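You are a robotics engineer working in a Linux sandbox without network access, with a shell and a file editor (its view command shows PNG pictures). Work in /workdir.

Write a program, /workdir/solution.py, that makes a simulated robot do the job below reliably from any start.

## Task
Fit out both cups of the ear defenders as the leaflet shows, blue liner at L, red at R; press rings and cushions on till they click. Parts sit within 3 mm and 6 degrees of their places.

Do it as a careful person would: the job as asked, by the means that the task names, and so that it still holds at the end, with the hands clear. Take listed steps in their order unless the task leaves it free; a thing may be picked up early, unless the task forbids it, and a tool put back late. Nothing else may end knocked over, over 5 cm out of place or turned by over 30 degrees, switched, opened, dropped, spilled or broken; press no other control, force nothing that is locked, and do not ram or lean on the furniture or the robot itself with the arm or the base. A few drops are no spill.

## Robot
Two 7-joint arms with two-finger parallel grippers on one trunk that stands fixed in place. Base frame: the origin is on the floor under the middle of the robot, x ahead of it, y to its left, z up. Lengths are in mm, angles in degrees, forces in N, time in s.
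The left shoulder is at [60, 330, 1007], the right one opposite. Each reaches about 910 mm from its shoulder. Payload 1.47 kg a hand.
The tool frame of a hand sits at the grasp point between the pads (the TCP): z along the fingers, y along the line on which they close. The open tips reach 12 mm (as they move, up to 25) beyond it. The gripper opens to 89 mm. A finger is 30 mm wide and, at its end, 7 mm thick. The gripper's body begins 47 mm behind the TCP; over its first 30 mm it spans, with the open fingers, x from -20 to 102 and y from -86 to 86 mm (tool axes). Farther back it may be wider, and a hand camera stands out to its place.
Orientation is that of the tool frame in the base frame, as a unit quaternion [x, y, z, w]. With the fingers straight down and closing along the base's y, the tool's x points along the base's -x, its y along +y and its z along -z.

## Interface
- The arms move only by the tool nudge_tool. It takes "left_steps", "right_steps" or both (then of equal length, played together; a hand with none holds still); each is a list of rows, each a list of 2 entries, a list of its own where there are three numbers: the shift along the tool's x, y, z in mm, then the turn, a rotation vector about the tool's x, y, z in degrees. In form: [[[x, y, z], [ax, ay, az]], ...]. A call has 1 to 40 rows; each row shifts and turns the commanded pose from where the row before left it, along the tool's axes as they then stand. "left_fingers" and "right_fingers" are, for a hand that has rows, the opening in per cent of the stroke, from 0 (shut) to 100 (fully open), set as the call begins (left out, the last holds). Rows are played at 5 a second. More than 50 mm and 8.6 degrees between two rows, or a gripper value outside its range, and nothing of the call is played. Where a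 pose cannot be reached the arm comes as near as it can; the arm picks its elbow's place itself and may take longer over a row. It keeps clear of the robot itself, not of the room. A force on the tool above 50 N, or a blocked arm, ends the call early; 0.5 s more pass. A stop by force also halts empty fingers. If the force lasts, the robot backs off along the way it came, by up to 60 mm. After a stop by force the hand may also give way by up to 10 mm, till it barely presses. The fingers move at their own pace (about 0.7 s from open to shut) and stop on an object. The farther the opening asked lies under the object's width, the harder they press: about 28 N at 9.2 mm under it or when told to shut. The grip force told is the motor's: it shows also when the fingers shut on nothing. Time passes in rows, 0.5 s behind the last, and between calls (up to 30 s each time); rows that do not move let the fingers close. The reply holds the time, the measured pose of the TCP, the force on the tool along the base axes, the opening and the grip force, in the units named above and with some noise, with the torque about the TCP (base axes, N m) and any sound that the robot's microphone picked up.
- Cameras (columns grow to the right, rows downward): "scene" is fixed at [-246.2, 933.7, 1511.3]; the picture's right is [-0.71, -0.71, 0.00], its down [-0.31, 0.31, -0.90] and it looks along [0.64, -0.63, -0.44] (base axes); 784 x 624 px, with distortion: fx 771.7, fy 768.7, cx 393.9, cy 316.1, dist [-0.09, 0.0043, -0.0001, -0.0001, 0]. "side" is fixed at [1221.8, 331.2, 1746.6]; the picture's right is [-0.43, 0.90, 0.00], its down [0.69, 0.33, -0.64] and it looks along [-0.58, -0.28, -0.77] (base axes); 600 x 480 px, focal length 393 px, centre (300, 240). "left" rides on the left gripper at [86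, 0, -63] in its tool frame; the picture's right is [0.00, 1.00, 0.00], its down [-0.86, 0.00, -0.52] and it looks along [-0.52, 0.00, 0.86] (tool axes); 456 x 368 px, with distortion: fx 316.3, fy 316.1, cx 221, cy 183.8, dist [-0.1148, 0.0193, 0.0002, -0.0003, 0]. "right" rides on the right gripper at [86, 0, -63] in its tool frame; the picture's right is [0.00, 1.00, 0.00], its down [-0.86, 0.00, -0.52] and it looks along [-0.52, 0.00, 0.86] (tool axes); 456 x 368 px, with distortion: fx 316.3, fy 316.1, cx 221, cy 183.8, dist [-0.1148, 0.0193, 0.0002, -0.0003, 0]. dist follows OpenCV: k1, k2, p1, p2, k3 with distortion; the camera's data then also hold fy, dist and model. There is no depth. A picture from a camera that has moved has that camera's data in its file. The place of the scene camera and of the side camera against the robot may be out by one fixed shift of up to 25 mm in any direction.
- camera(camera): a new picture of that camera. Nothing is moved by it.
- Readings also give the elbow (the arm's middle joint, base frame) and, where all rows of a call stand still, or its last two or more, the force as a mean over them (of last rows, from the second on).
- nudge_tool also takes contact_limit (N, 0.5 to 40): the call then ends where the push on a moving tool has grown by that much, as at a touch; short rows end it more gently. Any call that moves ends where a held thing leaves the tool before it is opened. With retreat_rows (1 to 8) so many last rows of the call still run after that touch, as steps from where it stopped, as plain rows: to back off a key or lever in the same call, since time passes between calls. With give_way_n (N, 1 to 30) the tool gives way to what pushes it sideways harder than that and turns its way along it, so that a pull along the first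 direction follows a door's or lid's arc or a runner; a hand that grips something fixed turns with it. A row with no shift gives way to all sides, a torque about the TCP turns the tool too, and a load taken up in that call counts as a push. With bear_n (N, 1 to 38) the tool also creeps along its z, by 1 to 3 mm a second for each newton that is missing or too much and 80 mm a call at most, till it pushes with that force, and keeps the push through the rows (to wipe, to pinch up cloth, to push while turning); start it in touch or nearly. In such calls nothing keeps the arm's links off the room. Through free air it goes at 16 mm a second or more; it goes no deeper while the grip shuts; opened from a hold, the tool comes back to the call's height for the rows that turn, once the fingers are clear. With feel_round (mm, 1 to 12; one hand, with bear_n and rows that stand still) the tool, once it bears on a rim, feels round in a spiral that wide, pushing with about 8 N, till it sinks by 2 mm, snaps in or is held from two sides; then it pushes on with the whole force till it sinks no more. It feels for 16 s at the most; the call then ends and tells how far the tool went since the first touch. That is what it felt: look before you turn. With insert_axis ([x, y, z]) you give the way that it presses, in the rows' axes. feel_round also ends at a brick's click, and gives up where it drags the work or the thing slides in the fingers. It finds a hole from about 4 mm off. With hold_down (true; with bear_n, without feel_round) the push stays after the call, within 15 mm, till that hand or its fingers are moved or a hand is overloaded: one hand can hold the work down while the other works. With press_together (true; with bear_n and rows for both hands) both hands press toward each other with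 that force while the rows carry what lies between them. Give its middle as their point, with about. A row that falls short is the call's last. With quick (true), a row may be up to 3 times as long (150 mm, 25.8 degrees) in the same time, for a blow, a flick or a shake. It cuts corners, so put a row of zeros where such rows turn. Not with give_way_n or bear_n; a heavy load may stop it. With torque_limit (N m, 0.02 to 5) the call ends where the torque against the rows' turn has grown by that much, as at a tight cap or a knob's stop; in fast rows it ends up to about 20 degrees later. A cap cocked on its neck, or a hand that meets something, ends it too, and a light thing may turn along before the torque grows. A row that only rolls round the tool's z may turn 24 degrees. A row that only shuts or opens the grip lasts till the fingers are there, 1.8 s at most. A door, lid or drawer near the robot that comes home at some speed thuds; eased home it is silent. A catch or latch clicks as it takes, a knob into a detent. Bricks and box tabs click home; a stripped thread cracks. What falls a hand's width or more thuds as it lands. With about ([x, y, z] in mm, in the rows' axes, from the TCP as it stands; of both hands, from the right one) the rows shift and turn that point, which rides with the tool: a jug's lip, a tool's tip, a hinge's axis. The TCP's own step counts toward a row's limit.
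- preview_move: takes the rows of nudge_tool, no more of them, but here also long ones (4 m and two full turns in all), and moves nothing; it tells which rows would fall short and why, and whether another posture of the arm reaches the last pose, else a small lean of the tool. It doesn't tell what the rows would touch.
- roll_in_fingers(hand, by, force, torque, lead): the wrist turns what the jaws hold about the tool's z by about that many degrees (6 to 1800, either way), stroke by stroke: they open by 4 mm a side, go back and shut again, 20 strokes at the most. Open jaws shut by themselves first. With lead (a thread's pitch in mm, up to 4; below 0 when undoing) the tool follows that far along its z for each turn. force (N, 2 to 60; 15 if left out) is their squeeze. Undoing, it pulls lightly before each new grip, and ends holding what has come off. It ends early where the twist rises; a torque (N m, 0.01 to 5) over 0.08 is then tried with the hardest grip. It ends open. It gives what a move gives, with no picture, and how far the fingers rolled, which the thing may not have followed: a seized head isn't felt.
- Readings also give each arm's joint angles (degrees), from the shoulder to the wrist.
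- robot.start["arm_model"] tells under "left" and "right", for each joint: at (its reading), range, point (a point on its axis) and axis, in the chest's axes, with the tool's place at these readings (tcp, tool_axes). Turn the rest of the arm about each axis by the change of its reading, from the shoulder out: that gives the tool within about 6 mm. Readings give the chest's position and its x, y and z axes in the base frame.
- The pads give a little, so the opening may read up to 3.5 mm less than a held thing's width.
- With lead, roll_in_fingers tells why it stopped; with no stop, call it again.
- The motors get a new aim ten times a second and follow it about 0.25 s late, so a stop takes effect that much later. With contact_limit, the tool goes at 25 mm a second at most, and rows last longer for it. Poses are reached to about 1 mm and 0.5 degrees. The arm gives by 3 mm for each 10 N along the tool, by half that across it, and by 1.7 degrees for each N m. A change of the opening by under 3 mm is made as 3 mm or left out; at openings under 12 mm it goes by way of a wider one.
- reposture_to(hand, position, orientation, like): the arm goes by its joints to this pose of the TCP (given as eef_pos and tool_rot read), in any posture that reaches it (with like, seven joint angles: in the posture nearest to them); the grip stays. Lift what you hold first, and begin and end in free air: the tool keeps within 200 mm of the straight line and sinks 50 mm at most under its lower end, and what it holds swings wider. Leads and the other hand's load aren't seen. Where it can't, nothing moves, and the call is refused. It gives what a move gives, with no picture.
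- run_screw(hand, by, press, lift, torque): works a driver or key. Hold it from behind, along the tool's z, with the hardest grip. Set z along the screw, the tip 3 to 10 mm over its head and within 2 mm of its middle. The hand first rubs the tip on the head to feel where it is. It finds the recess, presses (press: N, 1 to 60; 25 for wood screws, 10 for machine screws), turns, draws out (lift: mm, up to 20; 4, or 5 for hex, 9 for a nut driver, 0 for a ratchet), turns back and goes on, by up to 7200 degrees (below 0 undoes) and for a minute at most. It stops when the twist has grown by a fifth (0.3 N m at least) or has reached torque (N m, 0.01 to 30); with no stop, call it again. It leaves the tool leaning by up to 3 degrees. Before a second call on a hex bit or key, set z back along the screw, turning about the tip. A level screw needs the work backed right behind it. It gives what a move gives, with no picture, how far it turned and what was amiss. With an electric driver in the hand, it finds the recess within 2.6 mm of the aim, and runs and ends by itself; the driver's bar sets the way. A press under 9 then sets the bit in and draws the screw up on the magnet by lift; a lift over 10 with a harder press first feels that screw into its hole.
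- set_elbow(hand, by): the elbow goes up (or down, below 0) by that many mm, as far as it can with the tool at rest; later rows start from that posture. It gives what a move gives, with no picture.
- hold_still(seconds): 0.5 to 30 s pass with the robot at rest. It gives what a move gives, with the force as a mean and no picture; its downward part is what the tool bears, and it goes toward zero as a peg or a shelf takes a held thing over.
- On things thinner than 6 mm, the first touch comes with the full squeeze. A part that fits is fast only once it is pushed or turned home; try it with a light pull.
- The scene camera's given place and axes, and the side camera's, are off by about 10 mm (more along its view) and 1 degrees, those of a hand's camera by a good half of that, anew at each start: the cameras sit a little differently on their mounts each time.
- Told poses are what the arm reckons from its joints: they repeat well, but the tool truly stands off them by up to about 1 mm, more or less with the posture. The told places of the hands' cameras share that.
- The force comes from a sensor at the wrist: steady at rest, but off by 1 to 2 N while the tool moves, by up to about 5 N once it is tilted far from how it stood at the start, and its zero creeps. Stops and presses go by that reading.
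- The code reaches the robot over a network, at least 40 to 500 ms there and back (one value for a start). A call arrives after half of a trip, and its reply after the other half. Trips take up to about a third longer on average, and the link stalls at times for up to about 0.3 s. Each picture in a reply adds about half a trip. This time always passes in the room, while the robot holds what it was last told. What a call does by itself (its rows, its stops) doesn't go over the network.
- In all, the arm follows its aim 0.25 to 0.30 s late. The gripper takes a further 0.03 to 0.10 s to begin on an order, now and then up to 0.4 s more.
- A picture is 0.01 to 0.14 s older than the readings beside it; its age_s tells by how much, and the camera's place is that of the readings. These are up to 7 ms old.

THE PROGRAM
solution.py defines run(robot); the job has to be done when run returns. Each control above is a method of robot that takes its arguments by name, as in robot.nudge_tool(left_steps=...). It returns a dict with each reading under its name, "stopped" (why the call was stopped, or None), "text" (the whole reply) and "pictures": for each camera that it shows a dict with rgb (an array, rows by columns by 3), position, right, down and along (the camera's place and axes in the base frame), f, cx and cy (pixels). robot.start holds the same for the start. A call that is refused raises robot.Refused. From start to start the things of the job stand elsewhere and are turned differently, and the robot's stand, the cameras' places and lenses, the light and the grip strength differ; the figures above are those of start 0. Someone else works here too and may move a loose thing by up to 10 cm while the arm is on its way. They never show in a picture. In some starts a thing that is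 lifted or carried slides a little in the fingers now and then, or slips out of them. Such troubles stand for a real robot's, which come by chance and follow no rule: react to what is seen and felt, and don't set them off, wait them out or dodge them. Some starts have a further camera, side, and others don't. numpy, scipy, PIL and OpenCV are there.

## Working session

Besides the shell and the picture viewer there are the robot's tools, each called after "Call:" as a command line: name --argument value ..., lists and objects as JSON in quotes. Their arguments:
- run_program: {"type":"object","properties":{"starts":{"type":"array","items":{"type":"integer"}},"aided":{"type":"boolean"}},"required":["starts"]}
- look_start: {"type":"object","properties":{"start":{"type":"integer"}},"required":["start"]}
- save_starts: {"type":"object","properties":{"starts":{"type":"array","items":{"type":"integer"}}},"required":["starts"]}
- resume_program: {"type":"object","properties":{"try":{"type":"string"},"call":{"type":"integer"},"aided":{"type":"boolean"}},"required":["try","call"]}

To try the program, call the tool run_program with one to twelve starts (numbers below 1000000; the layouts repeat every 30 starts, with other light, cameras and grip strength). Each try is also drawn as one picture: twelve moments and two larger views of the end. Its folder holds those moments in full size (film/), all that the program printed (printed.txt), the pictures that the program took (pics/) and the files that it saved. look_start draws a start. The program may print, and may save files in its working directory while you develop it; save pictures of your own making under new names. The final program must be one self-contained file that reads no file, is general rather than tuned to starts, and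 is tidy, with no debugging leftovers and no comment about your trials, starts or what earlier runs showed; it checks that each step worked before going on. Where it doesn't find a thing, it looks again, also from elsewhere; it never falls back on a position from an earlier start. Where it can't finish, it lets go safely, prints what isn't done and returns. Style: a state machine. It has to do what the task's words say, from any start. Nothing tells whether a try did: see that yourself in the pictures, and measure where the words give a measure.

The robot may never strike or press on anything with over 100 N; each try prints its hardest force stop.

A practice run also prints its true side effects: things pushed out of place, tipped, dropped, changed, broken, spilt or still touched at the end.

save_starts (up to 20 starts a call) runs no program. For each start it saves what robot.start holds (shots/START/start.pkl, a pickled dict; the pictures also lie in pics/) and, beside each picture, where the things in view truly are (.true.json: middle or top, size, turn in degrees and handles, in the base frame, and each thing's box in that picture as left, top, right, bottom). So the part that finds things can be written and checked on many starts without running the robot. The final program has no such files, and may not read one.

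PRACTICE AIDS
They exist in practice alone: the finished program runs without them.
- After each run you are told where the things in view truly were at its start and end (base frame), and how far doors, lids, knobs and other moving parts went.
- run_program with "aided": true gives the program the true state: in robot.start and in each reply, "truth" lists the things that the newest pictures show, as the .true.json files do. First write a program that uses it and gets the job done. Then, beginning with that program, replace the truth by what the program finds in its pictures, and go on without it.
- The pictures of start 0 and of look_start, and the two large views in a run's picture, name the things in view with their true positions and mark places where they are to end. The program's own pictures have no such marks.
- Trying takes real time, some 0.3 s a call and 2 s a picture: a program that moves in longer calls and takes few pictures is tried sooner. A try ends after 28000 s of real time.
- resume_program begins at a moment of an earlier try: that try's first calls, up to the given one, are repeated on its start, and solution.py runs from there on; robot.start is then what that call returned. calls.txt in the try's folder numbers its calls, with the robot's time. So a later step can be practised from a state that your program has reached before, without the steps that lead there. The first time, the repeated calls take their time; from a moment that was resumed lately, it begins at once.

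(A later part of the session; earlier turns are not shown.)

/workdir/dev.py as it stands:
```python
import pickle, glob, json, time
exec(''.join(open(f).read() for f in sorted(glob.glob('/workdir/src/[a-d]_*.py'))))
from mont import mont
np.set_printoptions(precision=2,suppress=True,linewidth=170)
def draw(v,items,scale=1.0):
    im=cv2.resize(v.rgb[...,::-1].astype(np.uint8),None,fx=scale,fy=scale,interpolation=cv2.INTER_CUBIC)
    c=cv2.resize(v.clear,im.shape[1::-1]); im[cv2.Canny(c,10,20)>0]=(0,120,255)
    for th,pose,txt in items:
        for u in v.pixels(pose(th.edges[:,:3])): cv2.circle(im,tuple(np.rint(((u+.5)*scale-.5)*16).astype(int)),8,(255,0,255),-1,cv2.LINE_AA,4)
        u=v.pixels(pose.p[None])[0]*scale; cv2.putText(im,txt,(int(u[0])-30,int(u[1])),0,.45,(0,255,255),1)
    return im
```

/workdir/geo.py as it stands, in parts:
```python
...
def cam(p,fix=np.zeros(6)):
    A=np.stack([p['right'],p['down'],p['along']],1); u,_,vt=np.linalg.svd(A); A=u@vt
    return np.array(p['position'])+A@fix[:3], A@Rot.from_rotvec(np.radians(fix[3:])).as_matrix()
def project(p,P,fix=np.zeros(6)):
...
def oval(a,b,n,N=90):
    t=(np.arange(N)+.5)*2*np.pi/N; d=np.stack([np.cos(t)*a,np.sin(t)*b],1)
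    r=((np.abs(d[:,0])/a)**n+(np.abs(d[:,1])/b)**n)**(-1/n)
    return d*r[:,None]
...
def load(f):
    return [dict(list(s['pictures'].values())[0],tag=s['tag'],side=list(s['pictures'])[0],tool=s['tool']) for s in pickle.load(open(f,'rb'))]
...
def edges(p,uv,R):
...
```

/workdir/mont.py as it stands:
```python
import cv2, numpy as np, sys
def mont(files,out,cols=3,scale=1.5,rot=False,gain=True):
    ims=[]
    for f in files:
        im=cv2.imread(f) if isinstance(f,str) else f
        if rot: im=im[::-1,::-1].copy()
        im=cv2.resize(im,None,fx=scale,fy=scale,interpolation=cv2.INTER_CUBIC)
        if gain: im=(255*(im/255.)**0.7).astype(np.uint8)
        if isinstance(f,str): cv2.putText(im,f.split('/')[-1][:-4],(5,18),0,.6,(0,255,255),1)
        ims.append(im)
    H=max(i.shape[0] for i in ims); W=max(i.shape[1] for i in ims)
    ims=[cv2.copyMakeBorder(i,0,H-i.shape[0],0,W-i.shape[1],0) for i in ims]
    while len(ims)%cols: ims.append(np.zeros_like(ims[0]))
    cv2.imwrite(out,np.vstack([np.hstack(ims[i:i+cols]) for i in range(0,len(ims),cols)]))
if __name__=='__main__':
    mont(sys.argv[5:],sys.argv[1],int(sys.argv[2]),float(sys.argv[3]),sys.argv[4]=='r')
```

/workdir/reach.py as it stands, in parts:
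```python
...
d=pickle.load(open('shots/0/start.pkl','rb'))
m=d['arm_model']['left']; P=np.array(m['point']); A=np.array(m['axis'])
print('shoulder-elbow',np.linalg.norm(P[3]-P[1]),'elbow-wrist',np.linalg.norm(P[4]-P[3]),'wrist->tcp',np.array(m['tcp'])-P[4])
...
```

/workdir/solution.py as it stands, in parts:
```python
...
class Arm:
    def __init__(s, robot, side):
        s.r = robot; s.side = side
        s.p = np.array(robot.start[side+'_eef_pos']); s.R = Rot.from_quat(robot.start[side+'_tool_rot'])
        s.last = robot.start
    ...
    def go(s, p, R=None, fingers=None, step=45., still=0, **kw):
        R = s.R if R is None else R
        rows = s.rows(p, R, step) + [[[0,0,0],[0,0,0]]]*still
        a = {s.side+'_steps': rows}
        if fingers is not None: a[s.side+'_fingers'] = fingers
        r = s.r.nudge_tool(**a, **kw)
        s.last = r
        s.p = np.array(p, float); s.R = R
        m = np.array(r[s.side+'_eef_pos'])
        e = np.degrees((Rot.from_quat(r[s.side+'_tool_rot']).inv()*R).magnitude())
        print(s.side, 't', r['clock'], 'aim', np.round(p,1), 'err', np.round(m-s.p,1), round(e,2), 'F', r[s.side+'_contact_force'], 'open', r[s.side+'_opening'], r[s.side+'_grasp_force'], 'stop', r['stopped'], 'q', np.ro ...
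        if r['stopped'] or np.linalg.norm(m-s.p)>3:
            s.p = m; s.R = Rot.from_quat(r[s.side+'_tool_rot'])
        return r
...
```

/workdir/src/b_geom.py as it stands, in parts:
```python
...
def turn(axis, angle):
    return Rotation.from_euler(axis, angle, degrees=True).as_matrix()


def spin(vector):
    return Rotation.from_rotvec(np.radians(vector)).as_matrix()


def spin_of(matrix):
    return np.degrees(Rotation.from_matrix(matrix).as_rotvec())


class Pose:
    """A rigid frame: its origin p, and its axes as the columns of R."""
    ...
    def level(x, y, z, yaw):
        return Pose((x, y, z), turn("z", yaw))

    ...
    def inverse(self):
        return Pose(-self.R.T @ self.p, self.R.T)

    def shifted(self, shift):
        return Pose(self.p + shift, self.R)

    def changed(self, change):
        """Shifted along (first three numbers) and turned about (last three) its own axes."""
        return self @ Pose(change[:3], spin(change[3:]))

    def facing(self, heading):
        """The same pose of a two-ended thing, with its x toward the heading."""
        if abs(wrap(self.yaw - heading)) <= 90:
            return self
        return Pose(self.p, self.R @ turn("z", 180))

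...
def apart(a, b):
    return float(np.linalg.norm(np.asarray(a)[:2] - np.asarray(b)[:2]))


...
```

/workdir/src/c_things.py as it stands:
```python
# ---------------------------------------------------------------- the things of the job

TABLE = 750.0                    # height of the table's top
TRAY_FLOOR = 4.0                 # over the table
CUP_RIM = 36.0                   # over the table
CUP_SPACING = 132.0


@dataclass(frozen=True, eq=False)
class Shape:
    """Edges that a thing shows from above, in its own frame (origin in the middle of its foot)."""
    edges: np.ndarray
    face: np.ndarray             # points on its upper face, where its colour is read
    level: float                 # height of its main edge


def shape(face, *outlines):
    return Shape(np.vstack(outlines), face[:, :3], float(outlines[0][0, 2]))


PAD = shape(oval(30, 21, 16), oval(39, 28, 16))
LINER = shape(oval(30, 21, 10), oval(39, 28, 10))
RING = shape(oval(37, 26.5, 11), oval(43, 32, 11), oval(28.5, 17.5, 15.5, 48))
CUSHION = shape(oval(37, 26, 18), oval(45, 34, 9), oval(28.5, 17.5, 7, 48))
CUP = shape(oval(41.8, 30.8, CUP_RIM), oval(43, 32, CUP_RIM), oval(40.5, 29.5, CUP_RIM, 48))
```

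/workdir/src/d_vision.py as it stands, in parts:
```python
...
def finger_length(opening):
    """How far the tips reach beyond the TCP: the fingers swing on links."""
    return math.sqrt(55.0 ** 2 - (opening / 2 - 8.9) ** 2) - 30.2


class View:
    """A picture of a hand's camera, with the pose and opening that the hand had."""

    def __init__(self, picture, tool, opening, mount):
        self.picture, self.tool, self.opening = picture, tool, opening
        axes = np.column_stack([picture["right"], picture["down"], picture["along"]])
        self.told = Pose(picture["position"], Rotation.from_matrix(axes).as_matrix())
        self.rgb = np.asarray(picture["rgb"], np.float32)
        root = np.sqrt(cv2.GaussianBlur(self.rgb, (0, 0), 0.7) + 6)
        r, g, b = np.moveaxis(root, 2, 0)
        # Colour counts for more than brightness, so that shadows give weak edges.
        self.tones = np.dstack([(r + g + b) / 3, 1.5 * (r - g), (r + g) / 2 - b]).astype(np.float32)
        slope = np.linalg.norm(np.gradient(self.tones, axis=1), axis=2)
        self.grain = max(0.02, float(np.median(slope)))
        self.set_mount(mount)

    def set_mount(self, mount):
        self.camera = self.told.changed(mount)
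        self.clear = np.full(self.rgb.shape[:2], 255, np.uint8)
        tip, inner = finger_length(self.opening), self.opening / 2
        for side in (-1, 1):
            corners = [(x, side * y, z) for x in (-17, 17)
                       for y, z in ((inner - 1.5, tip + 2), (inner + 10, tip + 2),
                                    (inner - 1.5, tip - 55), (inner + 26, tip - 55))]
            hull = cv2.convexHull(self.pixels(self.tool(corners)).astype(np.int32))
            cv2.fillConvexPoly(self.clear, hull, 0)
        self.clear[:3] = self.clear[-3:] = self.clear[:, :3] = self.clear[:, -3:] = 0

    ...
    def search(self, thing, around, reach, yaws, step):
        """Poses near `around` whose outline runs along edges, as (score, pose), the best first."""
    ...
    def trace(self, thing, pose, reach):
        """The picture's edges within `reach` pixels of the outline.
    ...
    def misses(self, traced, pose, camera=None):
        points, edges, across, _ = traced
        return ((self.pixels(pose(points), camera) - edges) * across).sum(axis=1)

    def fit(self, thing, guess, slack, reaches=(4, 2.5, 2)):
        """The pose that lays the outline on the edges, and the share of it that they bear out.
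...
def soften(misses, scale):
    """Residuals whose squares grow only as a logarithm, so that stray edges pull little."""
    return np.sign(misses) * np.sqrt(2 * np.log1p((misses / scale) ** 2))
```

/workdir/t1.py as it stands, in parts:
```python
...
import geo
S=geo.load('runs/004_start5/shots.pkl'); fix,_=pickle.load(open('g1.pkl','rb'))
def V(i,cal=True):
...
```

View /workdir/view/a.png

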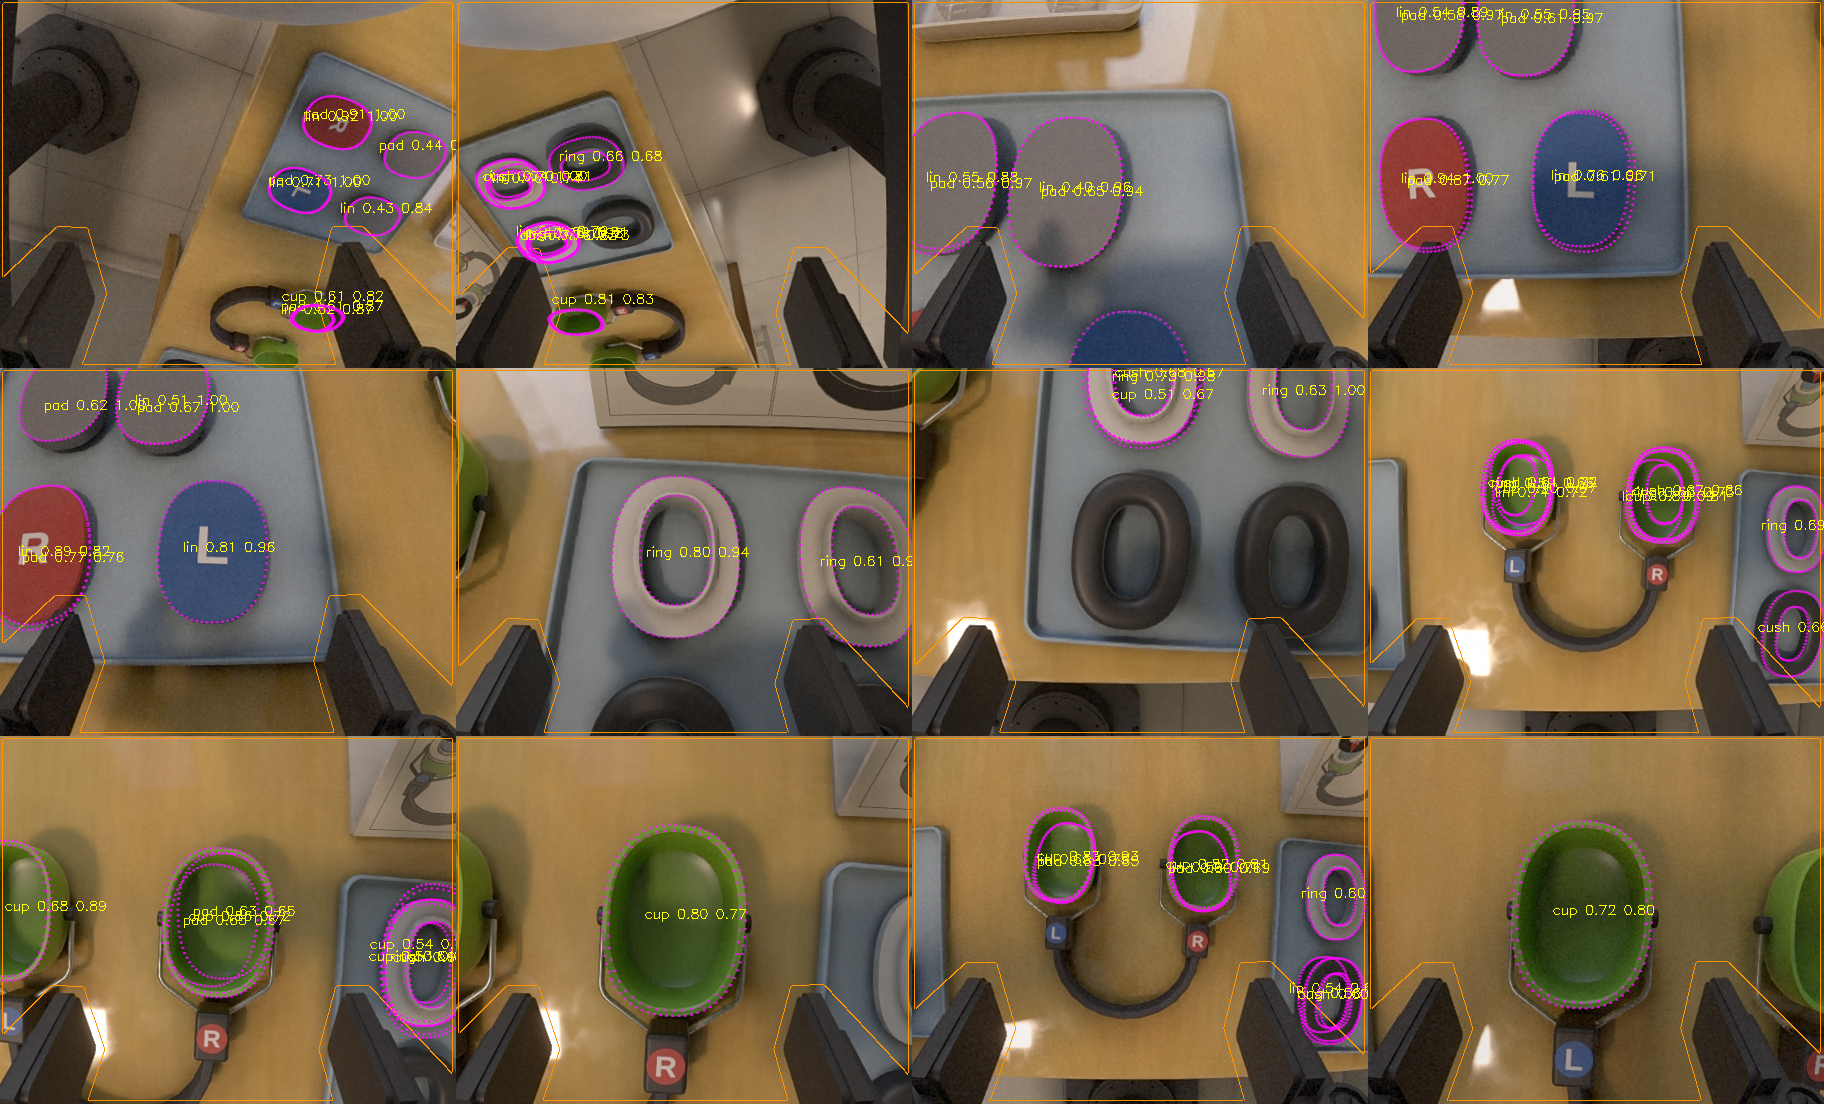

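```bash
cd /workdir; cat > t2.py <<'E'
from dev import *
import geo
S=geo.load('runs/004_start5/shots.pkl'); fix,_=pickle.load(open('g1.pkl','rb'))
for side in ('left','right'):
    print(side,[ (i,np.round(Rotation.from_quat(p['tool'][1]).inv().apply(p['position']-np.array(p['tool'][0]))-[86,0,-63.7],1).tolist()) for i,p in enumerate(S) if p['side']==side][::2])
def V(i,cal=True):
    p=S[i]; return View(p,Pose(p['tool'][0],Rotation.from_quat(p['tool'][1]).as_matrix()),p['tool'][2],fix[p['side']] if cal else np.zeros(6))
def fitshape(views,pose0,rings,free,reaches=(5,3,2,2)):
    rings=np.array(rings,float); vs=[V(i) for i in views]; poses=[pose0]*len(vs)
    mk=lambda r:Shape(oval(*r),None,r[2])
    for reach in reaches:
        obs=[]
        for k,v in enumerate(vs):
            for j,r in enumerate(rings):
                th=mk(r); t=v.trace(th,poses[k],reach)
                sel=[np.argmin(np.linalg.norm(th.edges[:,:3]-q,axis=1)) for q in t[0]]
                obs.append((k,j,sel,t))
        def res(x):
            rr=rings.copy()
            for (j,m),val in zip(free,x): rr[j,m]+=val
            xs=x[len(free):].reshape(-1,3); out=[]
            P=[poses[k].changed(np.r_[xs[k,:2],0,0,0,xs[k,2]]) for k in range(len(vs))]
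            for k,j,sel,t in obs: out.append(soften(vs[k].misses((oval(*rr[j])[sel,:3],)+t[1:],P[k]),reach/4))
            c=np.array([p.p for p in P]); out.append(((c-c.mean(0))/.15).ravel())
            res.P=P; res.rr=rr
            return np.concatenate(out)
        x=least_squares(res,np.zeros(len(free)+3*len(vs)),max_nfev=15).x; res(x); poses=res.P; rings=res.rr
    print(rings.tolist().__repr__()[:0],rings.ravel(), poses[0].p, [round(p.yaw,1) for p in poses])
    return [draw(v,[(mk(r),p,'') for r in rings],1) for v,p in zip(vs,poses)]
ims=fitshape([23,24,25,26,27,28,29],Pose.level(543.5,-205,754,-5),[[45,34,7],[27,16.5,3]],[(0,0),(0,1),(0,2),(1,0),(1,1),(1,2)])[:4]
ims+=fitshape([19,20,21,22],Pose.level(649.7,-212.4,754,-.8),[[43,32,11],[28.5,17.5,15.5]],[(0,2),(1,0),(1,1),(1,2)])
ims+=fitshape([31,32,33,34,35,36,37],Pose.level(679,-69.2,750,-3.5),[[43,32,36],[40.5,29.5,36]],[(0,0),(0,1),(1,0),(1,1),(1,2)],(2.5,2,2))[:4]
fitshape([39,40,41,42,43,44],Pose.level(684.2,63.9,750,-3.5),[[43,32,36],[40.5,29.5,36]],[(0,0),(0,1),(1,0),(1,1),(1,2)],(2.5,2,2))
mont(ims,'view/a.png',4,1)
E
python3 t2.py; python3 -c "
import cv2
from mont import mont
P='runs/003_start2/pics/'
mont([cv2.imread(P+'019_right.png')[165:260,0:320],cv2.imread(P+'027_right.png')[160:260,0:320]],'view/b.png',1,4,True)"
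```

```text
left [(0, [0.1, -1.0, -0.3]), (3, [0.1, -1.1, -0.2]), (5, [0.1, -1.1, -0.2]), (7, [-0.2, 0.9, -0.3]), (9, [-0.0, 0.0, -0.5]), (11, [-0.6, -0.4, -0.6]), (13, [-0.2, 0.6, -0.2]), (15, [0.2, 0.0, -0.5]), (39, [-0.0, 0.4, -0.8]), (41, [-0.1, -0.8, -0.1]), (43, [0.4, 0.7, -0.5]), (45, [-0.5, -0.2, -0.5]), (47, [-0.7, -0.1, -0.4])]
right [(1, [0.2, -0.3, -0.0]), (17, [0.2, -0.3, 0.1]), (19, [0.1, -0.3, 0.0]), (21, [0.3, -0.3, -0.0]), (23, [0.9, 0.1, 0.4]), (25, [0.6, 0.4, -0.2]), (27, [0.4, 0.3, -0.1]), (29, [0.9, 0.3, 0.5]), (31, [0.9, -0.1, 0.1]), (33, [0.8, -0.2, 0.0]), (35, [0.4, -0.3, -0.0]), (37, [0.7, 0.1, 0.6])]
 [44.47 33.5  13.44 26.58 15.5   7.25] [ 544.36 -205.98  754.  ] [-5.5, -5.8, -6.0, -5.8, -4.9, -5.2, -5.4]
 [43.   32.   11.24 28.71 17.82 16.22] [ 649.29 -212.31  754.  ] [-0.6, -0.8, -0.4, -0.7]
 [43.33 32.27 36.   40.05 29.05 35.12] [679.43 -69.11 750.  ] [-3.6, -3.5, -3.5, -3.6, -3.5, -3.3, -3.6]
 [43.68 32.48 36.   40.3  29.2  35.2 ] [684.34  64.13 750.  ] [-3.5, -3.4, -3.6, -3.4, -3.1, -3.2]
```

View /workdir/view/a.png

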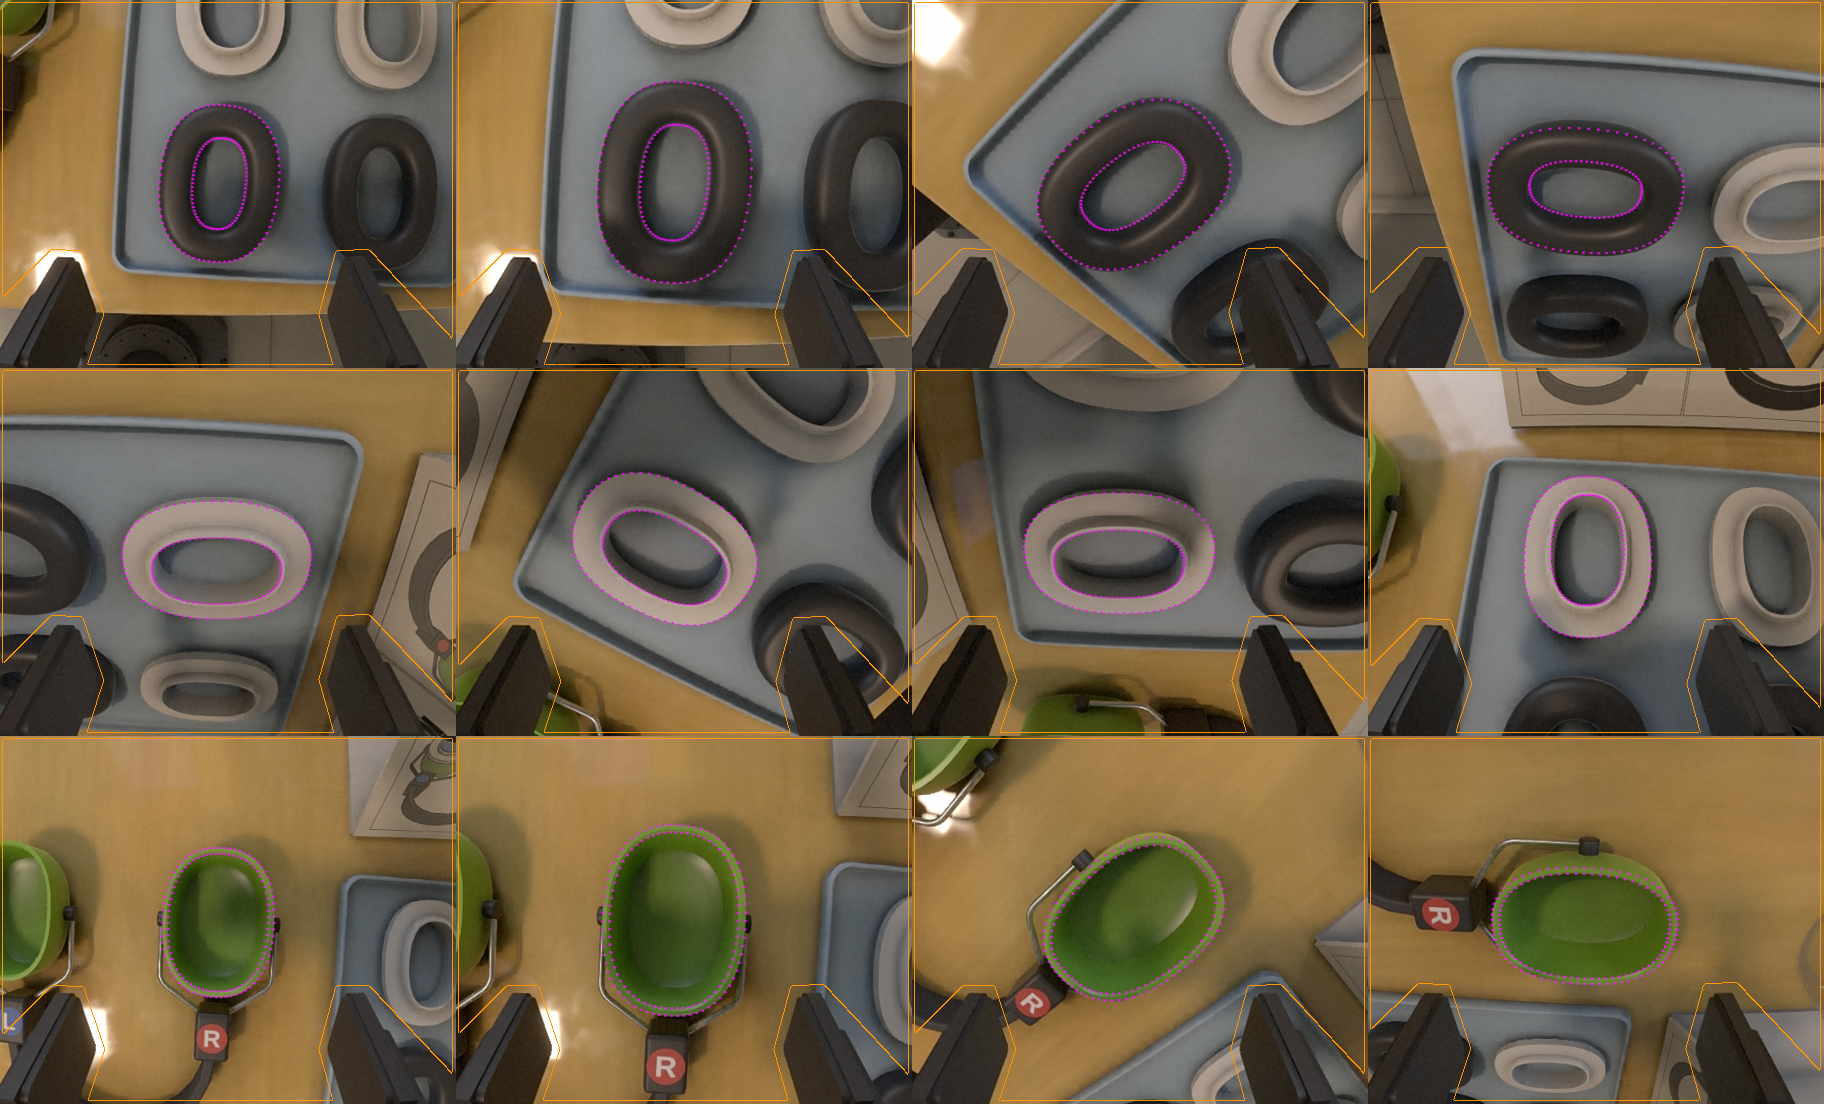

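View /workdir/view/b.png

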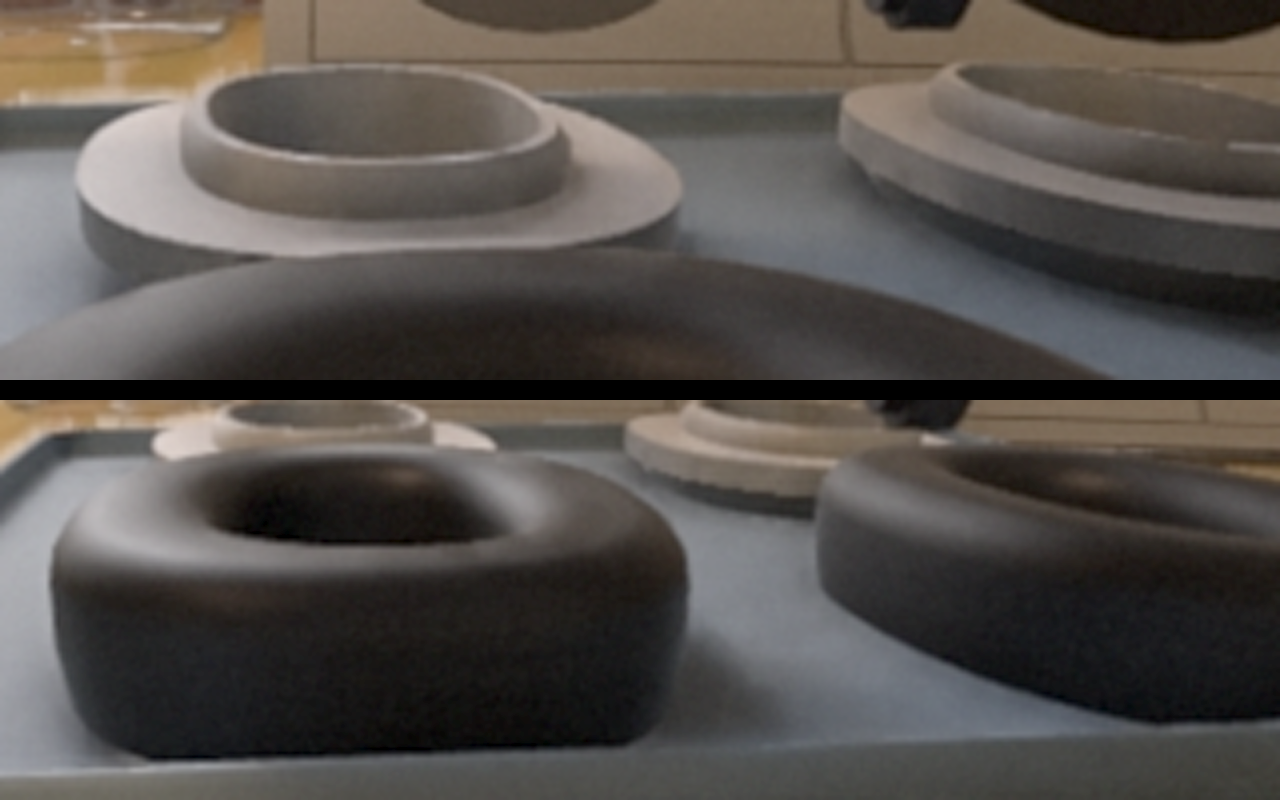

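```bash
cd /workdir; python3 - <<'E'
s=open('src/c_things.py').read()
s=s[:s.index('PAD = shape')]+'''PAD = shape(oval(30, 21, 16), oval(39, 28, 16))
LINER = shape(oval(30, 21, 10), oval(39, 28, 10))
RING = shape(oval(37, 26.5, 11), oval(43, 32, 11), oval(28.6, 17.7, 15.8, 48))
CUSHION = shape(oval(37, 26, 18), oval(44.6, 33.6, 13.4), oval(26.6, 15.6, 7.2, 48))
CUP = shape(oval(41.8, 30.8, CUP_RIM), oval(43.3, 32.3, CUP_RIM), oval(40.2, 29.2, CUP_RIM - 0.7, 48))


'''
open('src/c_things.py','w').write(s)
s=open('src/d_vision.py').read()
s=s.replace('''    def __init__(self, picture, tool, opening, mount):
        self.picture, self.tool, self.opening = picture, tool, opening
        axes = np.column_stack([picture["right"], picture["down"], picture["along"]])
        self.told = Pose(picture["position"], Rotation.from_matrix(axes).as_matrix())
''','''    def __init__(self, picture, tool, opening, mount):
        self.picture, self.tool, self.opening = picture, tool, opening
''').replace("self.camera = self.told.changed(mount)","self.camera = self.tool @ mount")
s=s.replace('''class View:''','''def camera_pose(picture):
    axes = np.column_stack([picture["right"], picture["down"], picture["along"]])
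    return Pose(picture["position"], Rotation.from_matrix(axes).as_matrix())


class View:''')
open('src/d_vision.py','w').write(s)
E
cat > src/e_hand.py <<'E'
# ---------------------------------------------------------------- moving

PITCH = 30.0                     # the fingers' usual lean; the hand's camera then looks straight down
FINGER_HALF_WIDTH = 15.0
STROKE = 88.8
STILL = [[0.0, 0.0, 0.0], [0.0, 0.0, 0.0]]


def hand_axes(heading, pitch):
    """Fingers down, the camera's side toward the heading, and leaning that way by pitch."""
    return turn("z", heading) @ turn("x", 180) @ turn("y", pitch)


def corner(opening):
    """The lowest corner of leaning fingers, midway between them, in the tool's frame."""
    return np.array([-FINGER_HALF_WIDTH, 0.0, finger_length(opening)])


def tips_at(point, heading, opening, pitch=PITCH):
    axes = hand_axes(heading, pitch)
    return Pose(point - axes @ corner(opening), axes)


class Hand:
    """One arm with its gripper and camera."""

    def __init__(self, robot, side):
        self.robot, self.side, self.reply = robot, side, robot.start
        self.told_mount = self.pose.inverse() @ camera_pose(robot.start["pictures"][side])
        self.mount = self.told_mount
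        model = robot.start["arm_model"][side]
        joints = np.array(model["point"])
        self.shoulder = joints[1] + robot.start["chest position"]
        self.span = np.linalg.norm(joints[3] - joints[1]) + np.linalg.norm(joints[4] - joints[3])
        fingers, to_tool = np.array(model["tool_axes"])[2], model["tcp"] - joints[4]
        self.wrist_length = abs(to_tool @ fingers)
        self.wrist_offset = np.linalg.norm(np.cross(to_tool, fingers))
        self.roll_sense = math.copysign(1.0, model["axis"][6][2])

    def read(self, name):
        return self.reply[f"{self.side}_{name}"]

    @property
    def pose(self):
        return Pose(self.read("eef_pos"), Rotation.from_quat(self.read("tool_rot")).as_matrix())

    @property
    def opening(self):
        return float(np.clip(self.read("opening"), 0.0, STROKE))

    @property
    def tips(self):
        return self.pose(corner(self.opening))

    def spare_reach(self, points, fingers):
        """How far the arm is from full stretch with the TCP at the points, the fingers so directed."""
        wrist = points - self.wrist_length * fingers - self.shoulder
        along = (wrist * fingers).sum(-1)
        aside = np.sqrt((wrist * wrist).sum(-1) - along * along) - self.wrist_offset
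        return self.span - np.hypot(along, aside)

    def camera_at(self, point, heading, pitch=PITCH):
        axes = hand_axes(heading, pitch)
        return Pose(point - axes @ self.mount.p, axes)

    def play(self, rows, opening=None, **options):
        order = {f"{self.side}_steps": rows, **options}
        if opening is not None:
            order[f"{self.side}_fingers"] = float(np.clip(100 * opening / STROKE, 0, 100))
        self.reply = self.robot.nudge_tool(**order)
        return self.reply["stopped"]

    def move(self, *goals, pace=40.0, opening=None, settle=2, **options):
        """Go through the poses in straight lines; gives the reason if the move was stopped."""
        rows, here = [], self.pose
        for goal in goals:
            shift, swing = goal.p - here.p, spin_of(here.R.T @ goal.R)
            count = max(1, math.ceil(np.linalg.norm(shift) / pace), math.ceil(np.linalg.norm(swing) / 8))
            for i in range(count):
                axes = here.R @ spin(swing * i / count)
                rows.append([(axes.T @ shift / count).tolist(), (swing / count).tolist()])
            here = goal
        rows += [STILL] * settle
        for i in range(0, len(rows), 40):
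            if self.play(rows[i:i + 40], opening, **options):
                break
        return self.reply["stopped"]

    def go(self, *goals, within=2.5, **options):
        """Move, and make up for what is left over; tells whether the hand got there."""
        goal = goals[-1]
        stopped = self.move(*goals, **options)
        for attempt in range(3):
            off = np.linalg.norm(self.pose.p - goal.p)
            if off <= within and np.linalg.norm(spin_of(self.pose.R.T @ goal.R)) < 0.5 + within / 2:
                return True
            if stopped or off > 12 or attempt == 2:
                return False
            stopped = self.move(goal, pace=10)

    def grip(self, opening):
        self.play([STILL] * 3, opening)

    def rise(self, height, **options):
        return self.go(self.pose.shifted(UP * height), **options)

    def touch(self, depth, force, pace=2.0):
        """Sink by up to depth; tells whether something pushed back with that force on the way."""
        return bool(self.move(self.pose.shifted(-UP * depth), pace=pace, settle=0, contact_limit=force))

    def look(self):
        picture = self.robot.camera(camera=self.side)["pictures"][self.side]
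        # The camera's axes are told more finely than the tool's.
        tool = Pose(self.pose.p, camera_pose(picture).R @ self.told_mount.R.T)
        return View(picture, tool, self.opening, self.mount)


def solve_mount(mount, sightings):
    """Where the camera truly sits on the hand, from things seen in several pictures.

    sightings holds (view, number of the thing, its pose there, its traced outline).
    Gives the mount and the share of the outlines that agree with it.
    """
    views = list(dict.fromkeys(view for view, *_ in sightings))
    first = {number: pose for _, number, pose, _ in reversed(sightings)}
    numbers = list(first)

    def misses(x):
        fixed = mount.changed(x[:6] * (6, 6, 6, 0.8, 0.8, 0.8))
        wobble = x[6:6 + 3 * len(views)].reshape(-1, 3) * 0.25
        moves = x[6 + 3 * len(views):].reshape(-1, 3) * 10
        cameras = {view: (view.tool @ fixed).shifted(w) for view, w in zip(views, wobble)}
        poses = {n: first[n] @ Pose.level(dx, dy, 0, yaw) for n, (dx, dy, yaw) in zip(numbers, moves)}
        return fixed, [view.misses(traced, poses[n], cameras[view]) for view, n, _, traced in sightings]

    x = np.zeros(6 + 3 * len(views) + 3 * len(numbers))
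    for scale in (8.0, 2.0, 0.6):
        x = least_squares(lambda x: np.r_[0.3 * soften(np.concatenate(misses(x)[1]), scale), x * min(1, 1 / scale)],
                          x, max_nfev=10).x
    fixed, left = misses(x)
    return fixed, float(np.mean([np.median(np.abs(m)) < 0.7 for m in left]))


E
cat > dbg.py <<'E'

# ---- development logging (not part of the final program)
import pickle as _pk, time as _tm
_LOG=[]; _VIEWS=[]
np.set_printoptions(precision=1,suppress=True,linewidth=200)
_play=Hand.play; _look=Hand.look
def _p(self,rows,opening=None,**o):
    r=_play(self,rows,opening,**o); q=self.reply
    extra={k:v for k,v in q.items() if not k.startswith(('left','right','chest','stopped')) and k not in('clock','text','pictures','truth')}
    _LOG.append(f"{q['clock']:6.1f} {self.side[0]} n{len(rows)} o={opening if opening is None else round(opening,1)} {o or ''} tips {self.tips} yaw {self.pose.yaw:.0f} open {self.read('opening')} g {self.read('grasp_force')} F {self.read('contact_force')} elb {np.round(self.read('elbow')).astype(int)} j7 {self.read('joint angles')[6]:.0f} {str(r)[:110] if r else ''} {extra or ''}")
    return r
def _l(self):
    v=_look(self); v.index=len(_VIEWS)
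    _VIEWS.append(dict(picture=v.picture,tool=(v.tool.p,v.tool.R),opening=v.opening,mount=(self.mount.p,self.mount.R),side=self.side,t=self.reply['clock'],line=len(_LOG)))
    _LOG.append(f"       picture {v.index}")
    return v
Hand.play=_p; Hand.look=_l
_print=print
def print(*a):
    _LOG.append('>> '+' '.join(str(x) for x in a)); _print(*a)
def note(*a): _LOG.append('## '+' '.join(str(x) for x in a))
_run=run
def run(robot):
    t=_tm.process_time()
    try: _run(robot)
    finally:
        _LOG.append(f'cpu {_tm.process_time()-t:.0f}')
        open('log.txt','w').write('\n'.join(_LOG)+'\n'); _pk.dump(_VIEWS,open('views.pkl','wb'))
E
cat > exp1.py <<'E'
def run(robot):
    L,R=Hand(robot,'left'),Hand(robot,'right')
    def T(name):
        return sorted([t for t in robot.camera(camera='side')['truth'] if t['name']==name and t['centre'][2]<770 and (abs(t['centre'][1])>150 or name=='ear defenders')],key=lambda t:abs(t['centre'][1]))
    def P(t,z): return Pose.level(*t['centre'][:2],z,t['yaw']+90)
    for h in (L,R):
        way=-math.copysign(1,h.read('joint angles')[6])*h.roll_sense
        home=np.array([520,math.copysign(300,h.shoulder[1]),1020.]); a=h.pose
        h.go(Pose((a.p+home)/2*[0,1,1]+[a.p[0],0,0],hand_axes(a.yaw+90*way,0)),Pose(home,hand_axes(0,PITCH)))
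    def find(v,th,g,reach=14,slack=(3,3,0,0,0,5)):
        f=v.search(th,g,(reach,reach),np.arange(-9,10,3),.8)
        if not f: return None,0
        p,q=v.fit(th,f[0][1],slack); note('find',round(f[0][0],2),round(q,2),p.p,round(p.yaw,1),round(p.tilt,1))
        return p,q
    for h,kinds in ((L,(('damper pad',PAD),('cup liner',LINER))),(R,(('clamp ring',RING),('ear cushion',CUSHION)))):
        things=[(th,P(t,754)) for nm,th in kinds for t in T(nm)]
        c=np.mean([p.p for _,p in things],0); S=[]
        for hd,pt,d,off in ((0,30,340,(0,70,0)),(0,30,300,(0,-70,0)),(50,15,230,(0,0,0)),(-50,15,230,(0,0,0)),(0,45,240,(0,0,0))):
            ax=hand_axes(hd,pt)@h.mount.R
            h.go(h.camera_at(c+off-ax[:,2]*d,hd,pt)); v=h.look()
            for n,(th,g) in enumerate(things):
                p,q=find(v,th,g,20,(3,3,5,0,0,5))
                if q>.7: S.append((v,n,Pose((*p.p[:2],754),p.R),v.trace(th,p,2)))
        h.mount,q=solve_mount(h.mount,S); d=h.told_mount.inverse()@h.mount
        note('mount',d.p,spin_of(d.R)*10,q,len(S))
        h.go(Pose([480,math.copysign(330,h.shoulder[1]),950.],hand_axes(0,PITCH)))
    def cups():
        D=T('ear defenders')[0]; F=P(D,750); return [F@Pose((53,66*k,0)) for k in (1,-1)]
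    def do(h,name,th,k,width,height,hold,top,topshape,topz,squeeze,press_open,force):
        g=P(T(name)[0],754).facing(0)
        h.go(h.camera_at(g.p+UP*175,g.yaw),opening=width+16); v=h.look(); p,q=find(v,th,g)
        pre=tips_at(p((-2,0,height+8)),p.yaw,width+16)
        h.go(pre,within=.6); h.touch(height+14,3); note('floor',h.tips[2])
        floor=h.tips[2]
        h.go(tips_at(p((-2,0,0))*[1,1,0]+UP*(floor+hold),p.yaw,width-2),within=.4); h.grip(width-squeeze)
        inhand=h.pose.inverse()@p
        h.go(h.pose.shifted(UP*60)); v=h.look()
        p2,q=find(v,th,v.tool@inhand,8,(3,3,3,2,4,3)); d=(v.tool@inhand).inverse()@p2; note('in hand',d.p,spin_of(d.R)); inhand=v.tool.inverse()@p2
        cup=cups()[k].facing(0)
        h.go(cup@Pose((-78,0,66))@inhand.inverse(),pace=30); v=h.look()
        p2,q=find(v,th,v.tool@inhand,8,(3,3,3,2,4,3)); d=(v.tool@inhand).inverse()@p2; note('in hand',d.p,spin_of(d.R)); inhand=v.tool.inverse()@p2
        c,q=find(v,topshape,cup.shifted(UP*topz)); c=Pose((*c.p[:2],750),c.R)
        h.go(c@Pose((0,0,top+4))@inhand.inverse(),within=.3,pace=20); v=h.look()
        p2,q=find(v,th,v.tool@inhand,8,(3,3,3,2,4,3)); d=c.inverse()@p2; note('over cup',d.p,spin_of(d.R))
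        h.touch(22,3,1.5); d=c.inverse()@h.pose@inhand; note('foot at',d.p,spin_of(d.R)); v=h.look()
        p2,q=find(v,th,v.tool@inhand,8,(3,3,3,2,4,3)); d=c.inverse()@p2; note('seen',d.p,spin_of(d.R))
        h.grip(width+8); h.rise(15)
        h.go(h.camera_at(c.p+UP*200,c.yaw),opening=press_open); v=h.look(); robot.camera(camera='scene')
        note([ (t['name'],t['centre'],t['yaw'],t['tilt']) for t in robot.camera(camera='side')['truth'] if apart(t['centre'],c.p)<20])
        h.go(tips_at(c((0,0,top+26)),c.yaw,press_open),within=.6)
        h.touch(55,3); note('top',h.tips[2]-750)
        for f in force:
            h.touch(16,f,1); note('pressed',f,h.tips[2]-750)
            if h.reply.get('sound') or 'click' in h.reply['text']: note(h.reply['text'][-300:])
        h.rise(40); h.go(h.camera_at(c.p+UP*200,c.yaw),opening=70); v=h.look()
        note([ (t['name'],t['centre'],t['yaw'],t['tilt']) for t in robot.camera(camera='side')['truth'] if apart(t['centre'],c.p)<20])
    do(L,'damper pad',PAD,0,56,16,7,36,CUP,0,10,0,[6])
    do(L,'damper pad',PAD,1,56,16,7,36,CUP,0,4,0,[6])
    do(L,'cup liner',LINER,0,56,10,4,36,CUP,0,10,0,[6])
    do(L,'cup liner',LINER,1,56,10,4,36,CUP,0,4,0,[6])
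    L.go(Pose([480,330,950.],hand_axes(0,PITCH)))
    do(R,'clamp ring',RING,0,64,16,6,36,CUP,0,10,44,[8,14,20,28,36])
    do(R,'clamp ring',RING,1,64,16,3,36,CUP,0,10,44,[8,14,20,28,36])
    do(R,'ear cushion',CUSHION,0,68,18,5,46,RING,30,10,44,[8,14,20,28,36])
    do(R,'ear cushion',CUSHION,1,68,18,5,46,RING,30,4,44,[8,14,20,28,36])
    R.go(Pose([480,-330,950.],hand_axes(0,PITCH)))
E
cat src/[a-e]_*.py exp1.py dbg.py > solution.py; sed -i 's/\[a-d\]/[a-z]/' dev.py
```

```text
(no output)
```

Call:
run_program --starts '[6]' --aided true

```text
start 6: the program ran to its end; ended at 479 s after 325 calls; force stops 1, the hardest at 51 N; side effects: none; picture: runs/005_start6/film.png
truly, at the start (base frame, mm): ear defenders middle [588.0, 6.0, 768.0], turned -99.0 degrees; damper pad middle [671.0, 312.0, 762.0], turned -86.0 degrees; cup liner middle [566.0, 219.0, 759.0], turned -93.0 degrees; damper pad middle [670.0, 218.0, 762.0], turned -93.0 degrees; cup liner middle [567.0, 313.0, 759.0], turned -87.0 degrees; clamp ring middle [642.0, -200.0, 762.0], turned -88.0 degrees; ear cushion middle [536.0, -198.0, 763.0], turned -93.0 degrees; clamp ring middle [641.0, -296.0, 762.0], turned -93.0 degrees; ear cushion middle [535.0, -294.0, 763.0], turned -89.0 degrees; cushion tray middle [589.0, -247.0, 755.0], turned -91.0 degrees; jar lid middle [855.0, -98.0, 859.0], turned -160.0 degrees
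truly, at the end (base frame, mm): ear defenders middle [585.0, 5.0, 768.0], turned -97.0 degrees; damper pad middle [630.0, -67.0, 762.0], turned -98.0 degrees; cup liner middle [645.0, 64.0, 775.0], turned -97.0 degrees; cup liner middle [553.0, 20.0, 755.0], turned -95.0 degrees; clamp ring middle [646.0, 64.0, 788.0], turned -97.0 degrees; ear cushion middle [646.0, 64.0, 800.0], turned -98.0 degrees; clamp ring middle [630.0, -67.0, 788.0], turned -97.0 degrees; ear cushion middle [630.0, -67.0, 800.0], turned -97.0 degrees; cushion tray middle [589.0, -247.0, 755.0], turned -91.0 degrees; foam tray middle [619.0, 266.0, 755.0], turned -90.0 degrees; leaflet middle [832.0, -370.0, 883.0], turned -90.0 degrees; case lid middle [803.0, 292.0, 769.0], turned to -0.0 degrees (shut 0.0, open 170.0); case lid middle [804.0, 372.0, 769.0], turned to -0.0 degrees (shut 0.0, open 170.0); spare case middle [803.0, 292.0, 759.0], turned -96.0 degrees; spare case middle [804.0, 372.0, 759.0], turned -83.0 degrees; sorting tray middle [830.0, 330.0, 761.0], turned -88.0 degrees
truly, parts that move: case lid turns from 0 (shut) to 170 (open) degrees: -0 at the start, -0 to -0 on the way, -0 at the end; case lid turns from 0 (shut) to 170 (open) degrees: -0 at the start, -0 to -0 on the way, -0 at the end; case lid turns from 0 (shut) to 170 (open) degrees: -0 at the start, -0 to -0 on the way, -0 at the end; case lid turns from 0 (shut) to 170 (open) degrees: -0 at the start, -0 to -0 on the way, -0 at the end; case lid turns from 0 (shut) to 170 (open) degrees: -0 at the start, -0 to -0 on the way, -0 at the end; case lid turns from 0 (shut) to 170 (open) degrees: -0 at the start, -0 to -0 on the way, -0 at the end
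```

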